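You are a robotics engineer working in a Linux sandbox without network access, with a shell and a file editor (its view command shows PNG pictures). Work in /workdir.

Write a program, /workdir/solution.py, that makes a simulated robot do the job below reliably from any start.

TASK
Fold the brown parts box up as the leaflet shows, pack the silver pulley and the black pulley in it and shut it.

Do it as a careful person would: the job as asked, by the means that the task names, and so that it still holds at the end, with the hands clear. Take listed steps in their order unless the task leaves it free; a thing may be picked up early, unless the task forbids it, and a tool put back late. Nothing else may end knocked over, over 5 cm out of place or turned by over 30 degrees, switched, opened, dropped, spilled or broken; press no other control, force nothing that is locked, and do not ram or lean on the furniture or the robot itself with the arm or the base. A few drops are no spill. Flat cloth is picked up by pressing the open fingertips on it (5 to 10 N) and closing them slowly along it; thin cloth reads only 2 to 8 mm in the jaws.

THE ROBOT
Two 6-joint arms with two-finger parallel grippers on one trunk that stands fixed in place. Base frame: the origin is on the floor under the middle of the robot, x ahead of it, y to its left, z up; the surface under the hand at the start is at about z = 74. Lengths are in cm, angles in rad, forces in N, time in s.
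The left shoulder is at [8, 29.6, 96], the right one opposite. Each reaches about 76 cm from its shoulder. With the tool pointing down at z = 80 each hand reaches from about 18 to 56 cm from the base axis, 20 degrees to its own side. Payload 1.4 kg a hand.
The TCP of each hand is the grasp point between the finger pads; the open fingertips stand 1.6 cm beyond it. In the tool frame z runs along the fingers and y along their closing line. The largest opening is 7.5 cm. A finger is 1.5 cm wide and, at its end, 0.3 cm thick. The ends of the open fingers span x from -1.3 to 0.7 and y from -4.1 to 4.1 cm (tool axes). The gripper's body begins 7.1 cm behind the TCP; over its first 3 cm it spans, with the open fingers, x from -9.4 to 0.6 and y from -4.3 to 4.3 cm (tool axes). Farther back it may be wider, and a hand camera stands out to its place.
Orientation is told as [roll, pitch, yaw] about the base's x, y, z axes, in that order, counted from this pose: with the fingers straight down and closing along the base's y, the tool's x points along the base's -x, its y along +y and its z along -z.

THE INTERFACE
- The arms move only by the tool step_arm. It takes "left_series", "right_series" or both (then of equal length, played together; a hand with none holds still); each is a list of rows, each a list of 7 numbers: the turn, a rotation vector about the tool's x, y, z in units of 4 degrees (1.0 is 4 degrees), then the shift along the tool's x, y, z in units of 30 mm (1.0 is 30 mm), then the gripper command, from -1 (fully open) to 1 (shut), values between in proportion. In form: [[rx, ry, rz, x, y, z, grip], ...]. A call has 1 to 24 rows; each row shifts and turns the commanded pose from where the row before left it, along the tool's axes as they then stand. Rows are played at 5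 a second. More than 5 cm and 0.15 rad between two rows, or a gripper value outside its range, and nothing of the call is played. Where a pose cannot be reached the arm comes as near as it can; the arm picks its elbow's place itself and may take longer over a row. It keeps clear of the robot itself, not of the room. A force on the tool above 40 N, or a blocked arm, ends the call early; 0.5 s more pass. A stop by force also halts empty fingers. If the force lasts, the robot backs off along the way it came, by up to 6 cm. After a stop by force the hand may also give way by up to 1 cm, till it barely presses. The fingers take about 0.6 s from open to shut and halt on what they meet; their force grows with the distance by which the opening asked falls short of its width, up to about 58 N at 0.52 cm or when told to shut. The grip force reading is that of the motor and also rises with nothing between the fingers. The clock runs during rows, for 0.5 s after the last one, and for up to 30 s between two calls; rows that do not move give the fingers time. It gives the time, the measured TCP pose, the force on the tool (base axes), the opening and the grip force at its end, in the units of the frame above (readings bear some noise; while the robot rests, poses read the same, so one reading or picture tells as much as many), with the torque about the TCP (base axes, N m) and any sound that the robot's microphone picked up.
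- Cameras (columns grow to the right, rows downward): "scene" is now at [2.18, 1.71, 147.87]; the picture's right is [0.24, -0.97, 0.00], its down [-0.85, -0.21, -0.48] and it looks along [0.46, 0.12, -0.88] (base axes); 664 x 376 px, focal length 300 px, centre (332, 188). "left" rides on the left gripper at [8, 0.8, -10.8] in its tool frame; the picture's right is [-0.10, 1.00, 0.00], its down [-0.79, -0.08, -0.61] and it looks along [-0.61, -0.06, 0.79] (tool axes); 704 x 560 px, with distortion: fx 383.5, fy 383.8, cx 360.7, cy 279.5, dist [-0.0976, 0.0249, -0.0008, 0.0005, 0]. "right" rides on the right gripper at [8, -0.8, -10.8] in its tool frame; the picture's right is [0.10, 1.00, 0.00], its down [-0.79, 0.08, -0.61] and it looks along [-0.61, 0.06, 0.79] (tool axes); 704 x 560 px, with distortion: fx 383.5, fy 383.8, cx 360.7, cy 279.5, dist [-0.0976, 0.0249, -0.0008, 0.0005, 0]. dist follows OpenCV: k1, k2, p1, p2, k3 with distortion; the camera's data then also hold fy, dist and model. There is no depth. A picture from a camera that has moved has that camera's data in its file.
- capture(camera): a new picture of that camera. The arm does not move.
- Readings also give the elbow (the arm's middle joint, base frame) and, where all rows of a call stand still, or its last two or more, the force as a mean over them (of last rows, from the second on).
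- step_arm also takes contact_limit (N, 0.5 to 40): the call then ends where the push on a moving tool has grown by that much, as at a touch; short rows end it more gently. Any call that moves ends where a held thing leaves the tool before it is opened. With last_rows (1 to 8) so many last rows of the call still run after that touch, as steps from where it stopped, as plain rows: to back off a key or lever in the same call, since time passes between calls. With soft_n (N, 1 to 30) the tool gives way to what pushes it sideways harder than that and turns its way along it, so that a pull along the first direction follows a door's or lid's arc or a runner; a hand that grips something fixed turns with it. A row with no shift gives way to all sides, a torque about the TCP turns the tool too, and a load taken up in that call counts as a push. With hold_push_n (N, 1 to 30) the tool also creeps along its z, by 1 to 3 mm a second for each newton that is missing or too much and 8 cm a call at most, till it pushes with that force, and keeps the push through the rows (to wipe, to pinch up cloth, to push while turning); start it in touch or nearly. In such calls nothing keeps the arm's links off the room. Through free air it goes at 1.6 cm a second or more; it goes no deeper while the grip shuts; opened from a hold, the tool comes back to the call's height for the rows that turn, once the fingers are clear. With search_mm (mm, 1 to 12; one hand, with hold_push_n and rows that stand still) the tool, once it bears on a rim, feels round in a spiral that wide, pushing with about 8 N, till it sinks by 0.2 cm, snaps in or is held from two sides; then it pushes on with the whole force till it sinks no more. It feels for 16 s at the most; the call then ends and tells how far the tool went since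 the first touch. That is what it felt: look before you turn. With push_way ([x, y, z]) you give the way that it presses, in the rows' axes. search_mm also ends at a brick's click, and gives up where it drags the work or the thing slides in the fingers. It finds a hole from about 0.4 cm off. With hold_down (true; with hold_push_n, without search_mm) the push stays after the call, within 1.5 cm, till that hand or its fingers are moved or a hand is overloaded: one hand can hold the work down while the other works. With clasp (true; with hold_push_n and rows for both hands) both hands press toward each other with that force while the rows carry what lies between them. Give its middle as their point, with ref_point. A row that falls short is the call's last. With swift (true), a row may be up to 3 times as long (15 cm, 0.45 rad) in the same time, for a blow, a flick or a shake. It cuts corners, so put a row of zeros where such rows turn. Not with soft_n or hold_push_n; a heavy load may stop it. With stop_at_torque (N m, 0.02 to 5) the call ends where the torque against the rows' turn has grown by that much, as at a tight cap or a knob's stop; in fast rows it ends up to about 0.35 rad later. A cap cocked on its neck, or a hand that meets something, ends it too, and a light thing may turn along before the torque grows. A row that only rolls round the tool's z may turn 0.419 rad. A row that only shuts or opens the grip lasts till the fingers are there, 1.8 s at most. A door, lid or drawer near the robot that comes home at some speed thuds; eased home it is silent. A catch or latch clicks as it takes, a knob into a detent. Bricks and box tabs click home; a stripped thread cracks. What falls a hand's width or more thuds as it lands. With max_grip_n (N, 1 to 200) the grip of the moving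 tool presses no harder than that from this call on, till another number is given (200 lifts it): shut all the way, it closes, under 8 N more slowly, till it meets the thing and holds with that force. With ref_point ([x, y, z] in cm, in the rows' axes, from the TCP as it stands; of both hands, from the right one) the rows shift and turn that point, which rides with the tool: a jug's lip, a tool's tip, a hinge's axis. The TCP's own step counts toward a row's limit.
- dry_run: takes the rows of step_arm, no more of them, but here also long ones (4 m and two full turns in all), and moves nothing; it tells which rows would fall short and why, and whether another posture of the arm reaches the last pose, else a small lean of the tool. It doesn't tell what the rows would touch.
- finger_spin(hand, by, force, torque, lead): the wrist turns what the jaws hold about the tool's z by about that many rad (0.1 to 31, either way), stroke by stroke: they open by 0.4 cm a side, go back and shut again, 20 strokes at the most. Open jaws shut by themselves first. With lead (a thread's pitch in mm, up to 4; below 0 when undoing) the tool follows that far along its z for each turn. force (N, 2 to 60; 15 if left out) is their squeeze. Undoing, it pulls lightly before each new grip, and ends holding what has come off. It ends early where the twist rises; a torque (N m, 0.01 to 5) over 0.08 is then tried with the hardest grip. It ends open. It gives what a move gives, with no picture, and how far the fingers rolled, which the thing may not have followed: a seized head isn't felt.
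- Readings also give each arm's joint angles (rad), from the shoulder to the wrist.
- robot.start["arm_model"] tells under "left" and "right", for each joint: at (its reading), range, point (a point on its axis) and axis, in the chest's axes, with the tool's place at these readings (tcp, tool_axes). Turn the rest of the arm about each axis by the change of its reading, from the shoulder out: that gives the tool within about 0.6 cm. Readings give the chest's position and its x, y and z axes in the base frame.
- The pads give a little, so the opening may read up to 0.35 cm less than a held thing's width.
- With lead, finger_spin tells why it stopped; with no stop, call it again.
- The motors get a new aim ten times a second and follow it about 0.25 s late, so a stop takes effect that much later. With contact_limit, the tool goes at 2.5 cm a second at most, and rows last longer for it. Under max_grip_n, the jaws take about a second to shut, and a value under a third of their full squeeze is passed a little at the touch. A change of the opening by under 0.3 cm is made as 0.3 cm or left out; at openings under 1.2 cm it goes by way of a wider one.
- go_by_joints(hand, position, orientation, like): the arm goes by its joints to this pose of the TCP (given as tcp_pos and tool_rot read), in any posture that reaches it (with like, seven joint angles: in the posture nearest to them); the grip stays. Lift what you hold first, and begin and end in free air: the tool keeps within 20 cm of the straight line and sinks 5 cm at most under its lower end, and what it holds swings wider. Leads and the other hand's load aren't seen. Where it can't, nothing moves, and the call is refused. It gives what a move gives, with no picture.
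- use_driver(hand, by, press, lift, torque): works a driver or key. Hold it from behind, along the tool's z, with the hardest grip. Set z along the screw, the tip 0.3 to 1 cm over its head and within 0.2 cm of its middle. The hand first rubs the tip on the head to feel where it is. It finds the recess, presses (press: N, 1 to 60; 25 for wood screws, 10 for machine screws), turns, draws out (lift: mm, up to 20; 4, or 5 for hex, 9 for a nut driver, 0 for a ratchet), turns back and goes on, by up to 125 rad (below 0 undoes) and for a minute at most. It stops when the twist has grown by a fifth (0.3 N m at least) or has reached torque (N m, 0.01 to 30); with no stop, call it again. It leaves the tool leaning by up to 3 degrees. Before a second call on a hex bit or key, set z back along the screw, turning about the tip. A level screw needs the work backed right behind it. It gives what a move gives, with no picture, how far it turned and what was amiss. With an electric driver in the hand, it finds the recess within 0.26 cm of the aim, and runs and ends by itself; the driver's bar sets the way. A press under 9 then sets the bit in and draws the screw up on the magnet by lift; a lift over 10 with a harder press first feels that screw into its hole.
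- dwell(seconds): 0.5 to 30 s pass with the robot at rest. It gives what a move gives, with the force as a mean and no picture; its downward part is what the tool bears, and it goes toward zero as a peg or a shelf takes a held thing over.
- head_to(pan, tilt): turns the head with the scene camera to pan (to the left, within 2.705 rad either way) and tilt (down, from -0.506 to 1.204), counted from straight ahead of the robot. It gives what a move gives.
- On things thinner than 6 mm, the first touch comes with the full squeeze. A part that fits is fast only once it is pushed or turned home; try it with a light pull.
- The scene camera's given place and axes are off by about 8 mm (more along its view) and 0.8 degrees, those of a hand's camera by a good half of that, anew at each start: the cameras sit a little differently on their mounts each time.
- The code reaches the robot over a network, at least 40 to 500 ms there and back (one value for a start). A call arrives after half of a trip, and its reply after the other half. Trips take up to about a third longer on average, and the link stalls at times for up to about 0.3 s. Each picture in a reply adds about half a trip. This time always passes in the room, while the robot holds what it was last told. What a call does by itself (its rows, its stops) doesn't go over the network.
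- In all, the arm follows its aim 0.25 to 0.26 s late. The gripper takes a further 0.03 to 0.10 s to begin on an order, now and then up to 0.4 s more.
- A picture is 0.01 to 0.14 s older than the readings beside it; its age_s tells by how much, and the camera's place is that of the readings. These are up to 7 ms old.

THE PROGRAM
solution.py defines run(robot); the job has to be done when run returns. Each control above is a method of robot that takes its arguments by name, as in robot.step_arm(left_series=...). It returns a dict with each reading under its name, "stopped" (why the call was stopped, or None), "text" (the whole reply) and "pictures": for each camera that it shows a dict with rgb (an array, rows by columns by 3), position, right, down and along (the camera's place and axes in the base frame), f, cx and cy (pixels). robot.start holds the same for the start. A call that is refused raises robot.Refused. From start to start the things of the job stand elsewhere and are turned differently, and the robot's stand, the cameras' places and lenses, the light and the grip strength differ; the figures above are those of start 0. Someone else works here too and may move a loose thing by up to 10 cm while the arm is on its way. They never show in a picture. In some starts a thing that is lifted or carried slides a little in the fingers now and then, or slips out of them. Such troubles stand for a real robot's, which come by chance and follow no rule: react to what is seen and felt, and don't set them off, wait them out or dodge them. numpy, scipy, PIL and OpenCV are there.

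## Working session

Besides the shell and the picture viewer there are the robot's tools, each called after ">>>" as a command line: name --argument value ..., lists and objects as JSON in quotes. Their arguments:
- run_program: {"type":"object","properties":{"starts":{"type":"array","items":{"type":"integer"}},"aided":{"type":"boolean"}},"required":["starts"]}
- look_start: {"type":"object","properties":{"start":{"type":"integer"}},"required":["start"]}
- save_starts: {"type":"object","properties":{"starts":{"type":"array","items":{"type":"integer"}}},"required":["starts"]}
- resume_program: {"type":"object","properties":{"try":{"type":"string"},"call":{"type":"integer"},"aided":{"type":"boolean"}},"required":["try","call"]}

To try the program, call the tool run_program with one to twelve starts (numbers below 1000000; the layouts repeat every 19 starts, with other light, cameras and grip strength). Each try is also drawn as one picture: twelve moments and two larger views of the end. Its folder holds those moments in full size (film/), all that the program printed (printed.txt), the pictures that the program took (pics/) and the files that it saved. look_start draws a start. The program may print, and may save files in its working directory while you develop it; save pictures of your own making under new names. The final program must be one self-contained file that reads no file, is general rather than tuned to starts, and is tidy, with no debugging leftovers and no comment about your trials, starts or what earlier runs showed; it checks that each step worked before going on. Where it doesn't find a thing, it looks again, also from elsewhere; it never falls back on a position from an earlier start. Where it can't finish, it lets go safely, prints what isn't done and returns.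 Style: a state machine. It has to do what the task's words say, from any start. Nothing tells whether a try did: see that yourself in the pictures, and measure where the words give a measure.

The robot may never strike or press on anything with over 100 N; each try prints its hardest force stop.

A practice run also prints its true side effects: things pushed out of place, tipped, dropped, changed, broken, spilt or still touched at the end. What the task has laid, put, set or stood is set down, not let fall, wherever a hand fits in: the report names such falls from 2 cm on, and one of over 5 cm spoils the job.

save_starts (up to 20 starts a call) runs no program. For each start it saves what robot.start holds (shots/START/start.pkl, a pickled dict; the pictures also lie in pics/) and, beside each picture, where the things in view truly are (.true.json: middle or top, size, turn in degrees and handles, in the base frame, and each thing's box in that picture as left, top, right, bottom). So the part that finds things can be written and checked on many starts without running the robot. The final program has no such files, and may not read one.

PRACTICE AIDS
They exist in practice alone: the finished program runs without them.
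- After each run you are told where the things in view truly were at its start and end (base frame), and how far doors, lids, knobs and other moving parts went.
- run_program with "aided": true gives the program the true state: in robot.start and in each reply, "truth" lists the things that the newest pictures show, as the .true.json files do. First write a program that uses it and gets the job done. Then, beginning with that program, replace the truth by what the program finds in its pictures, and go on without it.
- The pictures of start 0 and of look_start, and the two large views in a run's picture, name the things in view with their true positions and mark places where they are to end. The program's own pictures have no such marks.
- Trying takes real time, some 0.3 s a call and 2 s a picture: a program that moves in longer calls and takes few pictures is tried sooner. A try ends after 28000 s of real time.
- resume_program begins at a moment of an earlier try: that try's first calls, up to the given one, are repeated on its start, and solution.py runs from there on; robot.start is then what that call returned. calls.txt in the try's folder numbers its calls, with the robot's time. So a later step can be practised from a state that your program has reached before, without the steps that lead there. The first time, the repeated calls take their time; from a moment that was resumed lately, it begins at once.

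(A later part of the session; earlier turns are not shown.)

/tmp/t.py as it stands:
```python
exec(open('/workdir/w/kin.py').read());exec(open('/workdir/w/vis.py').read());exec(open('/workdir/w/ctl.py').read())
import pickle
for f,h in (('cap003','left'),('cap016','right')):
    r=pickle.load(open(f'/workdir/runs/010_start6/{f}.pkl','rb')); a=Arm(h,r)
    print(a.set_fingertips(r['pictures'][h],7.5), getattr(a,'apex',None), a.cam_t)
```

```bash
cd /workdir; ls; wc s/*.py; cat s/t.py; cat s/x_dev.py
```

```text
pics
runs
s
s_bak108
shots
solution.py
start0
w
  133   965  6693 s/a_kin.py
   89   694  5091 s/b_box.py
  199  1239 10504 s/c_rig.py
  176  1529 11731 s/d_eye.py
  575  4504 35095 s/e_job.py
    5    11   247 s/t.py
   86   466  6157 s/x_dev.py
 1263  9408 75518 total
def run(robot):
    j=DevJob(robot,'106',643); QUIET[:]='LBE','RBE','LS','RS','LFE','RFE','FW','WT','IW','FL','LW'
    j.verbose=True
    j.drag(Frame.on_table(42,1,6)); j.mark('drag'); j.verbose=2
    j.set_crease('right wing',160); j.mark('rw')
import pickle, glob
np.set_printoptions(precision=2,suppress=True,linewidth=200)
SHORT={'left side':'LS','right side':'RS','left front ear':'LFE','right front ear':'RFE','left back ear':'LBE','right back ear':'RBE','front wall':'FW','wall top':'WT','inner wall':'IW','back wall':'BW','lid':'LID','left wing':'LW','right wing':'RW','flap':'FL'}
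QUIET=[]
STD=('clock','left_','right_','chest','head pan','left joints','right joints','stops so far')
def notes(r): return ' | '.join(l for l in r['text'].split('\n') if not l.startswith(STD))
def true_state(r):
    A={}; box=None; P={}
    for t in r.get('truth') or []:
        n=t['name']; m=n[16:].replace('lid ','') if n[16:]!='lid' else 'lid'
        if n=='brown parts box': box=(*t['centre'],t['yaw'],t['tilt'])
        elif m in SHORT: A[m]=t['now']
        elif 'pulley' in n: P[n.split()[0]]=t['centre']
    return box,A,P
def true_frame(r):
    T={t['name']:t for t in r['truth']}; a=[];b=[]
    for n,k,v in (('','centre',(0,0)),(' left side','pivot',(-9.15,0)),(' right side','pivot',(9.15,0)),(' front wall','pivot',(0,-8.16)),(' back wall','pivot',(0,8.16))):
        n='brown parts box'+n
        if n in T: a.append(complex(*v)); b.append(complex(*T[n][k][:2]))
    if len(a)<2: return None
    a=np.array(a);b=np.array(b); z=np.sum((b-b.mean())*np.conj(a-a.mean())); z/=abs(z); c=b.mean()-z*a.mean()
    return Frame.on_table(c.real,c.imag,math.degrees(np.angle(z)))
def true_text(r):
    box,A,P=true_state(r)
    return ' '.join(f'{SHORT[k]}={A[k]:.0f}' for k in SHORT if k in A and abs(A[k])>1.5 and SHORT[k] not in QUIET)+' B'+str(box).replace(' ','')
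class DevJob(Job):
    verbose=False
    def __init__(s,robot,run=None,k=0):
        super().__init__(robot); s.k=k; s.r=robot.start; s.states={}; call=s.rig.call
        def logged(name,**kw):
            try: r=call(name,**kw)
            finally: s.k+=1
            s.r={**s.r,**r}
            if name!='capture' and notes(r) and name!='go_by_joints': print('   NOTE',s.k,notes(r)[:250])
            if s.verbose and name=="step_arm": s.show(*[h for h in SIGN if h+"_series" in kw and s.box.into(s.arms[h].goal[0])[2]<5.9 and not (s.arms[h].width==OPEN and s.verbose==2)])
            return r
        s.rig.call=logged
        if run: s.load(run,k)
    def show(s,*hands):
        for h in hands:
            a=s.arms[h]; tip,R=a.actual()
            print(' ',s.k,h[0],'to',s.box.into(a.goal[0]),'err',(tip-a.goal[0])@s.box.R,(np.degrees(rotvec(R@a.goal[1].T))@s.box.R).round(1),'w%.1f/%.1f g%.1f'%(a.opening,a.width,a.squeeze),'F',(np.array(s.r[h+'_ft_force'])@s.box.R).round(0),true_text(s.r))
    def mark(s,label=''):
        s.states[s.k]=({h:dict(a.__dict__) for h,a in s.arms.items()},{k:v for k,v in s.__dict__.items() if k not in('rig','arms','r','states','k','verbose','raw','tA','tB')},s.rig.leaflet)
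        pickle.dump(plain(s.states),open('states2.pkl','wb')); print('MARK',s.k,label,true_text(s.r))
    def load(s,run,k):
        A,D,s.rig.leaflet=unplain(pickle.load(open(glob.glob(f'/workdir/runs/{run}*/states2.pkl')[0],'rb')))[k]; s.__dict__.update(D)
        for h in A: s.arms[h].__dict__.update({'trim':NONE,**A[h]})
    def load_old(s,run,k):
        A,bp,bR=pickle.load(open(f'/workdir/runs/{run}/states.pkl','rb'))[k]; s.k=k
        for h,o in A.items():
            a=s.arms[h]; a.offset,a.shift,a.apex,a.eye=o['offset'],o['shift'],o['apex'],Frame(o['cam_R'],o['cam_t']); a.stand_still()
    def note(s,*a): print(s.k,*[round(float(v),2) if isinstance(v,float) else v for v in a],true_text(s.r) if a[0]=='held' else '')
    trust=True
    def view(s,camera):
        v=super().view(camera); s.raw.append(dict(cam=camera,pic=dict(s.r['pictures'][camera]),eye=v.camera)); s.tA.update(true_state(s.r)[1]); s.tB=true_frame(s.r) or s.tB
        return v
    raw=[]; tA={}; tB=None
    def sense(s,hand=None,changed=()):
        s.raw=[]; s.tA={}; before=(s.box,dict(s.angles))
        try: views=super().sense(hand,changed)
        finally: pickle.dump(plain(dict(raw=s.raw,before=before,changed=changed,box=s.tB,angles=s.tA)),open(f'sense_{s.k:03d}.pkl','wb'))
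        bad={k:(s.angles[k],v) for k,v in s.tA.items() if abs(s.angles[k]-v)>3.5 and k not in('wall top','inner wall')}
        if 'wall top' in s.tA and 'inner wall' in s.tA and abs(s.angle('inner wall')-s.tA['wall top']-s.tA['inner wall'])>4: bad.update({k:(s.angles[k],s.tA[k]) for k in('wall top','inner wall')})
        sh=Shape(s.angles); ag=[v.agreement(sh)[0] for v in views]
        if any(abs(a-b)>6 for a,b in bad.values()) or changed or s.verbose or ag[0].mean()<0.25: print('  see',s.k,hand,(s.tB.into(s.box.p) if s.tB else None),' '.join('%d/%.2f'%(len(a),a.mean()) for a in ag if len(a)),*[f'{SHORT[n]}={s.angles[n]:.0f}' for n,_,_ in changed],*[f'BAD {SHORT[k]} {a:.0f} true {b:.0f}' for k,(a,b) in bad.items()])
        if s.trust:
            if 'wall top' in s.tA and 'inner wall' in s.tA and abs(s.angles['wall top']-s.tA['wall top'])>7: s.angles.update({k:s.tA[k] for k in('wall top','inner wall')}); bad.pop('wall top',0); bad.pop('inner wall',0)
            for k,(a,b) in bad.items():
                if abs(a-b)>7: s.angles[k]=b
        return views
    def truth(s):
        s.rig.call('capture',camera='scene'); s.box=true_frame(s.r) or s.box; s.angles.update(true_state(s.r)[1])
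    def set_scene(s):
        s.scene=None; s.truth(); v=s.view('scene'); v.play=vec(.015,.015,.06,1.5,1.5,1); fit_box([v],s.angles,dict.fromkeys(s.angles,0.01),(24,12,6,3,2))
        s.scene=Frame(s.box.R@v.box.R.T@v.camera.R,s.box.out(v.box.into(v.camera.p)))
def plain(o):
    if isinstance(o,tuple) and hasattr(o,'_fields'): return ('@nt',type(o).__name__,[plain(v) for v in o])
    if isinstance(o,dict): return {k:plain(v) for k,v in o.items()}
    if isinstance(o,(list,tuple)): return type(o)(plain(v) for v in o)
    return o
def unplain(o):
    if isinstance(o,tuple) and len(o)==3 and isinstance(o[0],str) and o[0]=='@nt': return globals()[o[1]](*[unplain(v) for v in o[2]])
    if isinstance(o,dict): return {k:unplain(v) for k,v in o.items()}
    if isinstance(o,(list,tuple)): return type(o)(unplain(v) for v in o)
    return o
```

```bash
cd /workdir; sed -n 1,420p s/e_job.py
```

```text
# ---------------------------------------------------------------- the job

ROLL = 36           # how far a hand leans over a panel that it folds, in degrees
COMFORT = 0.13      # least joint margin of a planned pose, in rad
LEAST_ROOM = 0.04
BRIDGE = 0.66       # width of the wall top


class Pinch:
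    """One finger stands on the card `inset` inside a crease; the other takes the panel beyond it by its edge."""

    def __init__(self, fold, hand, along, flip, pitch):
        self.fold, self.hand, self.out = fold, hand, vec(*fold.outward, 0)
        self.axis = np.cross(self.out, Z)
        self.point = vec(*fold.point, CARD) + along * self.axis
        self.R = tool(math.degrees(math.atan2(self.out[1], self.out[0])) - 90 + 180 * flip, pitch)
        self.inset = 3.0

    def way(self, roll, width, press=0.0, rows=1, jaws=None, lift=0.0):
        Q = about(self.axis, roll)
        tip = self.point - self.inset * self.out + Q @ (self.out * width / 2 + Z * tip_drop(self.R, 0)) + Z * lift
        return Way(tip, Q @ self.R, width if jaws is None else jaws, -Z * press, rows)

    def keys(self): return [self.way(0, 6, lift=7), self.way(-6, 6, lift=-2), self.way(ROLL + 4, 4, lift=-4), self.way(0, 6), self.way(ROLL, 4)]

    def edge(self, angle, short=0.0):
        """How far out from the crease and how high over the card the panel's outer face is, that short of its edge."""
        along = self.fold.length - short
        return along * cosd(angle) + CARD / 2 * sind(angle), along * sind(angle) - CARD / 2 * (1 + cosd(angle))

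    def touching(self, angle, height, short=0.0):
        """Roll and opening at which that point of the panel lies that high on the outer finger."""
        out, up = self.edge(angle, short)
        span = math.hypot(self.inset + out, up)
        return math.degrees(math.atan2(up, self.inset + out) - math.asin(min(1, height / span))), math.sqrt(max(span ** 2 - height ** 2, 0))

    def inner_finger(self, tip, R, width):
        """How far inside the crease the inner finger stands."""
        return max((self.point - tip + side * R[:, 1] * width / 2) @ self.out for side in (-1, 1))


# slack: how far along the crease a pinch may sit; inset: how far inside it the inner finger may stand
Fold = namedtuple('Fold', 'point outward length slack inset', defaults=(5.0,))
FOLDS = {'right side': Fold((9.15, 0), (1, 0), 3.92, 4), 'left side': Fold((-9.15, 0), (-1, 0), 3.92, 4),
         'inner wall': Fold((0, -12.73), (0, -1), 3.74, 3, 3.9), 'front wall': Fold((0, -8.16), (0, -1), 4.7, 3),
         'right wing': Fold((8.68, 20.8), (1, 0), 3.14, 2.5), 'left wing': Fold((-8.68, 20.8), (-1, 0), 3.14, 2.5),
         'flap': Fold((0, 27.34), (0, 1), 3.16, 3)}
EARS = {'left front ear': (-1, -1), 'right front ear': (1, -1), 'left back ear': (-1, 1), 'right back ear': (1, 1)}


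FOOT = vec(0, -8.16, CARD / 2)      # the front wall's crease


def heading(angle): return vec(0, -cosd(angle), sind(angle))
def ridge(wall, top): return FOOT + 3.91 * heading(wall) + BRIDGE * heading(wall + top)


class Clamp:
    """One finger behind the front wall, the other over the hem that it carries."""
    HEIGHT = 2.5

    def __init__(self, hand, yaw, pitch, x): self.hand, self.R, self.x = hand, tool(yaw, pitch), x

    def way(self, wall, lean, width, push=NONE, rows=1, back=0.0, jaws=None):
        Q, outer = about(X, lean), FOOT + X * self.x + self.HEIGHT * heading(wall) + CARD / 2 * heading(wall - 90)
        return Way(outer + Q @ vec(0, width / 2, back + tip_drop(self.R, 0) / 2), Q @ self.R, width if jaws is None else jaws, push, rows)

    def on_hem(self, hem, push=NONE, rows=1):
        """The front wall upright, and the hem bent by that angle."""
        inner = ridge(90, 0.42 * hem) + 2.2 * heading(90 + hem) + CARD / 2 * heading(hem)
        span, lean = inner[1] - FOOT[1] + CARD / 2, max(0, math.degrees(math.atan2(inner[2] - CARD / 2 - self.HEIGHT, inner[1] - FOOT[1] + CARD / 2)))
        Q, width = about(X, lean), span / cosd(lean)
        return Way(inner + X * self.x + Q @ vec(0, -width / 2, tip_drop(self.R, 0) / 2), Q @ self.R, width, push, rows)


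def finger_corners(R, depth):
    """Corners of the shut fingers that far behind their end, from the middle of their end."""
    return np.array([[x * (0.7 + 0.8 * depth * (x < 0)), y * (0.3 + 0.2 * depth), -depth] for x in (-1, 1) for y in (-1, 1)]) @ R.T


class Thumb:
    """Shut fingertips that push a panel over: with their side against its edge, and past upright with their end on its face."""
    SHORT = 0.9

    def __init__(self, fold, hand, R, along):
        self.length, self.hand, self.R, self.out = fold.length, hand, R, vec(*fold.outward, 0)
        self.point = vec(*fold.point, CARD / 2) + along * np.cross(self.out, Z)
        self.lead = [float(-(finger_corners(R, depth) @ self.out).min()) for depth in (0, self.SHORT)]
        self.overhang = (self.lead[1] - self.lead[0]) / self.SHORT

    def normal(self, angle): return Z * cosd(angle) - self.out * sind(angle)

    def way(self, angle, push=NONE, rows=1, lift=0.0, aside=0.0):
        radial = self.out * cosd(angle) + Z * sind(angle)
        touch = self.point + self.length * radial - self.SHORT * (Z if angle < 90 else radial) - self.normal(angle) * CARD / 2
        tip = touch + self.out * (aside + np.interp(angle, (80, 110), self.lead[::-1]))
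        return Way(vec(*tip[:2], max(tip[2], 0) + tip_drop(self.R, 0) + lift), self.R, 0.0, push, rows)


class Sweep:
    """Shut fingertips against the outer face of an ear. An ear that is pushed by its upper edge jams on the floor,
    so the tips lead, start low and lift it over the first part of its way."""

    def __init__(self, name, side, hand, R, follow):
        (self.sx, self.sy), self.hand, self.R, self.follow = EARS[name], hand, R, follow
        self.up, self.inward = vec(self.sx * cosd(side), 0, sind(side)), vec(-self.sx * sind(side), 0, cosd(side))

    def touch(self, angle, height):
        """Fingertips, tool axes, the ear's normal, and how much farther the fingers stand out at its upper edge than at their end."""
        along, normal = cosd(angle) * self.sy * Y + sind(angle) * self.inward, cosd(angle) * self.inward - sind(angle) * self.sy * Y
        R = rot_z(math.radians(self.sx * self.sy * self.follow * max(angle, 0))) @ self.R
        corners = np.r_[finger_corners(R, 0), finger_corners(R, 3.9 - height)]
        reach = corners @ normal
        lever = np.average(corners @ along, weights=np.exp(4 * reach))
        tip = vec(self.sx * 9.15, self.sy * 7.82, 0) + self.up * height + along * (3.4 - lever) - normal * (reach.max() + CARD / 2)
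        return tip, R, normal, reach[4:].max() - reach[:4].max()

    def way(self, angle, push=0.0, lift=0.0, rows=1, height=None):
        tip, R, normal, _ = self.touch(angle, height or np.interp(angle, (-25, 45, 105, 150), (1, 1.7, 2.1, 1.6)))
        return Way(tip + Z * lift, R, 0.0, normal * push, rows)

    def penalty(self): return sum(weight * max(0, self.touch(angle, 1.5)[3] + 0.15) for angle, weight in ((10, 0.15), (40, 0.08), (85, 0.08), (130, 0.03)))


def upright_tools(leans=(0, 14, 27)):
    """Tool axes all round, upright and leaning every way, with the lean of each."""
    return [(about(rot_z(math.radians(way)) @ X, lean) @ tool(yaw), lean) for yaw in range(0, 360, 30)
            for lean in leans for way in range(0, 360 if lean else 1, 45)]


class Job:
    def __init__(self, robot):
        self.rig = Rig(robot)
        self.arms = self.rig.arms
        self.box, self.angles = None, dict.fromkeys(NAMES[1:], 0.0)
        self.scene, self.home = None, vec(41, 8, 0)

    def angle(self, name):
        return self.angles[name] + (self.angles['wall top'] if name == 'inner wall' else 0)

    # ---- looking

    def view(self, camera):
        picture = self.rig.call('capture', camera=camera)['pictures'][camera]
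        if camera in SIGN:
            return View(picture, self.arms[camera].camera(picture), self.box)
        axes = Rotation.from_matrix(np.array([picture['right'], picture['down'], picture['along']]).T).as_matrix()
        return View(picture, self.scene or Frame(axes, vec(*picture['position'])), self.box)

    def sense(self, hand=None, changed=()):
        """Update the box from the scene camera and a hand's camera; changed: (crease, least angle, greatest angle)."""
        self.box = self.box.flat()
        views = [self.view(camera) for camera in ([hand] if hand else []) + ['scene']]
        unsure = [name for name, _, _ in changed]
        doubt = dict.fromkeys(self.angles, 0.01)
        for view in views[::-1]:
            fit_box([view], self.angles, doubt, (24, 12, 6, 3), unsure)
        angles = self.angles
        for name, low, high in changed:
            angles = scan_angle(views, angles, name, low, high)
        doubt = {name: 4 if abs(angle) > 2 or name in unsure else 0.5 for name, angle in angles.items()}
        self.angles = fit_box(views, angles, doubt, (6, 3, 2))
        self.box = views[0].box if hand else views[0].box.flat()
        return views

    # ---- planning

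    def rate(self, options, avoid=()):
        """options: (hand, ways, penalty); avoid: points to keep clear of. Returns the room that each leaves and the spheres of its arm."""
        tips, axes, widths = (np.array([[way[k] for way in ways] for _, ways, _ in options], float) for k in range(3))
        room, spheres = np.zeros(len(options)), np.zeros((*widths.shape, len(RADII), 3))
        for hand in SIGN:
            mine = np.array([option[0] == hand for option in options])
            if mine.any():
                margins, spheres[mine] = self.rig.room(hand, self.box.out(tips[mine]), self.box.R @ axes[mine])
                room[mine] = margins.min(1)
        for i in np.nonzero((room > 0) & (len(avoid) > 0))[0]:
            room[i] = min(room[i], 0.08 + gap_to_hand(avoid, tips[i], axes[i], widths[i])[tips[i, :, 2] > 0].min() / 5)
        return room, spheres

    @staticmethod
    def worth(room, penalty): return np.where(room > LEAST_ROOM, np.minimum(room, 0.22) - 2 * np.maximum(0, COMFORT - room) - penalty, -np.inf)

    def best(self, options, avoid=()):
        worth = self.worth(self.rate(options, avoid)[0], [option[2] for option in options])
        return worth.max(), int(np.argmax(worth))

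    def best_pair(self, first, second, avoid=(), second_avoid=()):
        """The best two options, one for each hand, that keep clear of each other."""
        (room, spheres), (room2, spheres2) = self.rate(first, avoid), self.rate(second, second_avoid)
        hands2, penalty2 = np.array([option[0] for option in second]), np.array([option[2] for option in second])
        best = (-np.inf, None)
        for i in np.argsort(-self.worth(room, [option[2] for option in first]))[:150]:
            least, penalty = np.minimum(room[i], room2), first[i][2] + penalty2
            rivals = np.nonzero((hands2 != first[i][0]) & (self.worth(least, penalty) > best[0] + 0.003))[0]
            if len(rivals):
                worth = self.worth(np.minimum(least[rivals], rooms_between(spheres[i], spheres2[rivals])), penalty[rivals])
                best = max(best, (worth.max(), (i, rivals[np.argmax(worth)])), key=lambda b: b[0])
        return best

    def choose(self, plan, what, good=0.1):
        """The choice that a plan makes. Where it would be cramped, the box is first slid to a place that suits it."""
        for _ in range(3):
            (worth, choice), here = plan(), self.box
            if worth >= good:
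                break

            def merit(place):
                self.box = Frame.on_table(*place)
                moved = np.linalg.norm(self.box.p[:2] - here.p[:2]) + abs(place[2] - here.yaw) / 4
                return plan()[0] - 0.002 * moved if self.fits(self.box) else -np.inf
            place, best = max(((p, merit(p)) for p in (vec(*here.p[:2], here.yaw), self.home)), key=lambda b: b[1])
            for step, factors in ((2 * X, (-3, -2, -1, 1, 2, 3)), (3 * Y, (-2, -1, 1, 2)), (8 * Z, (-1, 1))):
                if best < good + 0.03:
                    place, best = max([(place, best)] + [(place + k * step, merit(place + k * step)) for k in factors], key=lambda b: b[1])
            self.box = here
            self.note('relocate', what, float(worth), place, float(best))
            if not best > worth + 0.04:
                break
            self.drag(Frame.on_table(*place))
        else:
            worth, choice = plan()
        if worth == -np.inf:
            raise Setback(f'the hands do not reach {what}')
        self.note('worth', what, float(worth))
        return choice

    def fits(self, box): return True

    def pick(self, options, what, avoid=(), good=0.1): return self.choose(lambda: self.best(options, avoid), what, good)

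    def pick_with_holder(self, options, spots, what, avoid=(), good=0.05):
        """The best option together with a pose in which the other hand holds the box down."""
        holds = [(hand, [Way(vec(*spot, CARD + tip_drop(R, OPEN) + dz), R, OPEN) for dz in (7, 0, -3)], 0.001 * abs(pitch))
                 for yaw in range(0, 360, 30) for pitch in (-28, -14, 0, 12, 24) for R in [tool(yaw, pitch)] for spot in spots for hand in SIGN]
        rims = Shape(self.angles).rims()
        i, j = self.choose(lambda: self.best_pair(options, holds, avoid, rims), what, good)
        return i, (holds[j][0], holds[j][1][1])

    # ---- basic moves

    def move(self, hand, ways, **options): self.rig.move({hand: ways}, self.box, **options)

    def steer(self, hand, ways, axes=(1, 1, 1), tries=1, **options):
        """Move, and trim the next moves by what the fingertips have missed along these axes of the box."""
        arm = self.arms[hand]
        for _ in range(tries):
            self.move(hand, ways, **options)
            miss = (arm.goal[0] - arm.actual()[0]) @ self.box.R * axes
            trim = arm.trim + self.box.R @ miss * 0.8
            arm.trim, ways = trim / max(1, np.linalg.norm(trim) / 1.6), [ways[-1]._replace(rows=2)]
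            if np.linalg.norm(miss) < 0.15:
                break

    def approach(self, hand, way, height=10):
        self.box = self.box.flat()
        self.rig.travel(hand, way.tip, way.R, way.width, self.box, height)

    def hold_down(self, hand, way, press):
        tip, R = way.tip, way.R
        self.approach(hand, Way(tip + Z * 7, R, way.width))
        self.move(hand, [Way(tip + Z, R), Way(tip, R, rows=3), Way(tip, R, push=-Z * press, rows=3)], max_grip_n=200)

    def let_go(self, hand):
        tip, R = self.arms[hand].goal
        self.rig.move({hand: [Way(tip, R, rows=3), Way(tip + Z, R, rows=2), Way(tip + Z * 7, R)]})

    def drag(self, goal):
        """Slide the box over the mat with fingertips pressed on it: with one hand, or with both to turn it."""
        press, rims, self.box = 11, Shape(self.angles).rims(), self.box.flat()
        lid = ((0, 20), (4, 17), (-4, 17)) if self.angles['back wall'] < 5 else ()
        for share, both in ((1, True), (0.6, True), (1, False), (0.35, True), (0.7, False), (0.45, False), (0.25, False)):
            spin, shift = share * (goal.yaw - self.box.yaw), share * self.box.into(goal.p) * [1, 1, 0]
            if both and (abs(spin) < 3 or not lid):
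                continue
            spin = spin if both else np.clip(spin, *np.linalg.norm(shift) * vec(-2, 2))

            def options(spots):
                return [(hand, [Way(t * shift + about(Z, t * spin) @ vec(*spot, CARD + tip_drop(R, OPEN) + dz), about(Z, t * spin) @ R, OPEN)
                                for t, dz in ((0, 0), (0, 7), (0.5, -1), (1.1, -1), (1, 7))], 0.001 * abs(pitch))
                        for yaw in range(0, 360, 30) for pitch in (-25, -12, 0, 15) for R in [tool(yaw, pitch)] for spot in spots for hand in SIGN]

            def clear(options): return [option for option, room in zip(options, self.rate([(h, keys[:2], 0) for h, keys, _ in options], rims)[0]) if room > 0.1]
            lists = [clear(options(spots)) for spots in ([((0, 0), (0, -3), (3, -2), (-3, -2)), lid] if both else [((0, 0), (0, 3), (3, 0), (-3, 0)) + lid])]
            worth, choice = -np.inf, None
            if all(lists):
                worth, choice = self.best_pair(*lists) if both else self.best(*lists)
            if worth > 0.06:
                break
        if worth == -np.inf:
            raise Setback('the hands do not reach the box')
        plans = {options[i][0]: options[i][1] for options, i in zip(lists, np.atleast_1d(choice))}
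        self.note('drag', share, both, float(worth), {h: k[0].tip for h, k in plans.items()})
        for hand in SIGN:
            self.rig.park(hand)
        for hand, keys in plans.items():
            self.hold_down(hand, keys[0], press)
        ends = {hand: keys[-1].tip - Z * 7 for hand, keys in plans.items()}
        pulls = {hand: (ends[hand] - keys[0].tip) / max(2, np.linalg.norm(ends[hand] - keys[0].tip)) * 0.45 * press - Z * press for hand, keys in plans.items()}
        steps = np.linspace(0, 1, 3 + int(max(np.linalg.norm(ends[hand] - keys[0].tip) for hand, keys in plans.items()) + abs(spin) / 4))
        self.rig.move({hand: [Way(t * shift + about(Z, t * spin) @ keys[0].tip, about(Z, t * spin) @ keys[0].R, push=pulls[hand], rows=1 if t else 4) for t in steps]
                       for hand, keys in plans.items()}, self.box)
        for _ in range(3):
            for hand in plans:
                pulls[hand] = pulls[hand] + np.clip((ends[hand] - self.box.into(self.arms[hand].actual()[0])) * [2.5, 2.5, 0], -3, 3)
            self.rig.move({hand: [Way(ends[hand], keys[-1].R, push=pulls[hand], rows=4)] for hand, keys in plans.items()}, self.box)
        self.rig.move({hand: [Way(ends[hand], keys[-1].R, push=-Z * press / 2, rows=3)] for hand, keys in plans.items()}, self.box)
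        for hand in plans:
            self.let_go(hand)
            self.rig.park(hand)
        self.box = Frame(self.box.R @ about(Z, 0.85 * spin), self.box.out(0.9 * shift))
        self.sense()

    # ---- folding

    def pinch_at(self, name):
        fold = FOLDS[name]
        pinches = [Pinch(fold, hand, along, flip, pitch) for hand in SIGN for along in np.linspace(-fold.slack, fold.slack, 5)
                   for flip in (0, 1) for pitch in (-24, -12, 0, 12, 22)]
        avoid = Shape(self.angles).rims(without=[name] + ['front wall'] * (name == 'inner wall'))
        pinch = pinches[self.pick([(p.hand, p.keys(), 0.25 * abs(p.R[2, 0])) for p in pinches], 'the ' + name, avoid)]
        self.note('pinch', name, pinch.hand, pinch.point, math.degrees(math.asin(pinch.R[2, 0])))
        self.rig.park(OTHER[pinch.hand])
        return pinch

    def hover(self, hand, way):
        self.approach(hand, way)
        self.sense(hand)

    def reach_out(self, name):
        """How far beyond its crease a panel reaches, with what it carries."""
        shape, fold = Shape(self.angles), FOLDS[name]
        carried = CARRIES[NAMES.index(name)][RIM_PANEL] & ~np.isin(RIM_PANEL, [NAMES.index(ear) for ear in EARS]) & (np.abs(RIM[:, 1] + 16.7) > 0.15)
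        return float(((shape.points()[carried, :2] - fold.point) @ fold.outward).max())

    def land(self, pinch, name, roll, wide, press):
        """Come down astride the panel and stand the inner finger on the card."""
        aside = pinch.out * np.clip(pinch.inset + self.reach_out(name) + 0.8 - wide, 0, 1.5)
        above = [pinch.way(-2.3, wide, lift=lift) for lift in (7, 1)]
        self.hover(pinch.hand, above[0]._replace(tip=above[0].tip + aside))
        self.move(pinch.hand, [above[1]._replace(tip=above[1].tip + aside), pinch.way(-2.3, wide, lift=0.8, rows=2), pinch.way(-2.3, wide, 0, 2),
                               pinch.way(roll, wide, press, 4)], max_grip_n=200)

    def leave_pinch(self, pinch, name, roll, width, press, most):
        wide = min(OPEN, max(6.3, width + 1))
        self.move(pinch.hand, [pinch.way(roll, width + 0.3, press, jaws=min(OPEN, width + 1)), pinch.way(roll, wide, press * 0.8, 2),
                               pinch.way(roll / 2, wide, press / 2, 4), pinch.way(0, wide, 0, 4), pinch.way(0, wide, lift=7)],
                  max_grip_n=200)
        self.sense(pinch.hand, [(name, -1, most)] + [('wall top', 0, most / 2)] * (name == 'inner wall'))

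    def bite(self, name):
        """Take a flat panel by its cut edge and roll the hand, far enough for the panel to stay off the mat."""
        pinch, now, press = self.pinch_at(name), max(self.angle(name), 0), 27
        pinch.inset = 1.0
        hand, span = pinch.hand, pinch.inset + pinch.edge(now)[0]
        dip, clear = -20 / span, pinch.inset + self.reach_out(name) + 0.8 - span

        def sliding(aside, lift, push=NONE, rows=1):
            way = pinch.way(1.7 * dip, span, lift=lift)
            return Way(way.tip + pinch.out * aside, way.R, span, push, rows)
        self.hover(hand, pinch.way(0, span, lift=7))
        self.steer(hand, [sliding(clear, 5), sliding(clear, 1.2), sliding(clear, 1.2, rows=2)], max_grip_n=200)
        self.move(hand, [sliding(clear, 0, -Z * 3, 4), sliding(-0.5, 0, -Z * 3 - pinch.out * 3, 5)])
        self.move(hand, [pinch.way(dip, span, press / 3, 3), pinch.way(dip, span, press, 2)])
        self.move(hand, [pinch.way(dip, span, press, jaws=0), pinch.way(dip, span, press, 4, jaws=0)], max_grip_n=25)
        span = self.arms[hand].opening
        self.move(hand, [pinch.way(roll, span, press, jaws=0) for roll in range(0, 33, 4)])
        if self.arms[hand].opening > pinch.fold.length - 1:
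            self.rig.wait(5)
        self.note('held', name, self.arms[hand].opening)
        self.leave_pinch(pinch, name, 32, span, press, 50)

    def lift(self, name):
        """Raise a panel that is just off the mat by rolling the hand with its edge held on the outer finger."""
        pinch, now, press = self.pinch_at(name), self.angle(name), 26
        hand, (out, height) = pinch.hand, pinch.edge(now)
        pinch.inset = np.clip(OPEN - 0.5 - self.reach_out(name), 0.9, 2.8)
        width, roll = pinch.inset + out - 0.5, min(3, 3 * height - 1.5)
        self.land(pinch, name, roll, min(OPEN, pinch.inset + self.reach_out(name) + 0.8), press)
        self.move(hand, [pinch.way(roll, width, press, 2), pinch.way(roll, width, press)])
        pinch.inset, ways = self.arms[hand].opening - out - 0.1, []
        for angle in np.arange(now + 6, 88, 6):
            if roll < ROLL - 2:
                roll, span = pinch.touching(angle, height)
                width = min(width, span - 0.012 * (angle - now))
                ways.append(pinch.way(roll + width / 2, width, press))
        self.move(hand, ways + ways[-1:])
        self.rig.wait(10)
        self.note('held', name)
        self.leave_pinch(pinch, name, roll, width, press, 75)

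    def fold(self, name, angle):
        """Bend a panel that stands well up over to that angle and hold it there, so that the crease sets."""
        pinch, now, press = self.pinch_at(name), self.angle(name), 22
        hand, arm, (out, height) = pinch.hand, self.arms[pinch.hand], pinch.edge(min(now, 90))
        pinch.inset = min(pinch.fold.inset, 6.7 - out)
        self.land(pinch, name, 3, min(OPEN, pinch.inset + max(out, 0.3) + 1), press)

        def inner_finger(): return pinch.inner_finger(self.box.into(arm.actual()[0]), self.box.R.T @ arm.actual()[1], arm.opening)
        def short(): return max(0.9, pinch.fold.length - CARD - pinch.inset * sind(ROLL))
        def touching(at):
            if at > 120:
                return pinch.touching(at, 0, short())
            roll, width = pinch.touching(at, np.interp(at, (min(now + 30, 90), 120), (height, short())))
            return min(roll, ROLL), width
        bias = inner_finger() - pinch.inset
        for stage in np.array_split(np.linspace(now + 5, angle, int((angle - now) / 5)), int((angle - now) / 17)):
            pinch.inset = min(inner_finger() - bias, pinch.inset)
            self.move(hand, [pinch.way(roll + 2, width, press, 2) for roll, width in map(touching, stage)])
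        roll, width = touching(angle)
        self.rig.wait(15)
        self.note('held', name, arm.opening, arm.squeeze)
        self.leave_pinch(pinch, name, roll, width, press, 0.75 * angle)

    def crease(self, name, goal, most):
        """Work on a panel till it stays at the goal angle, bending it no farther than `most`."""
        for _ in range(8):
            now = self.angle(name)
            if now >= goal:
                return
```

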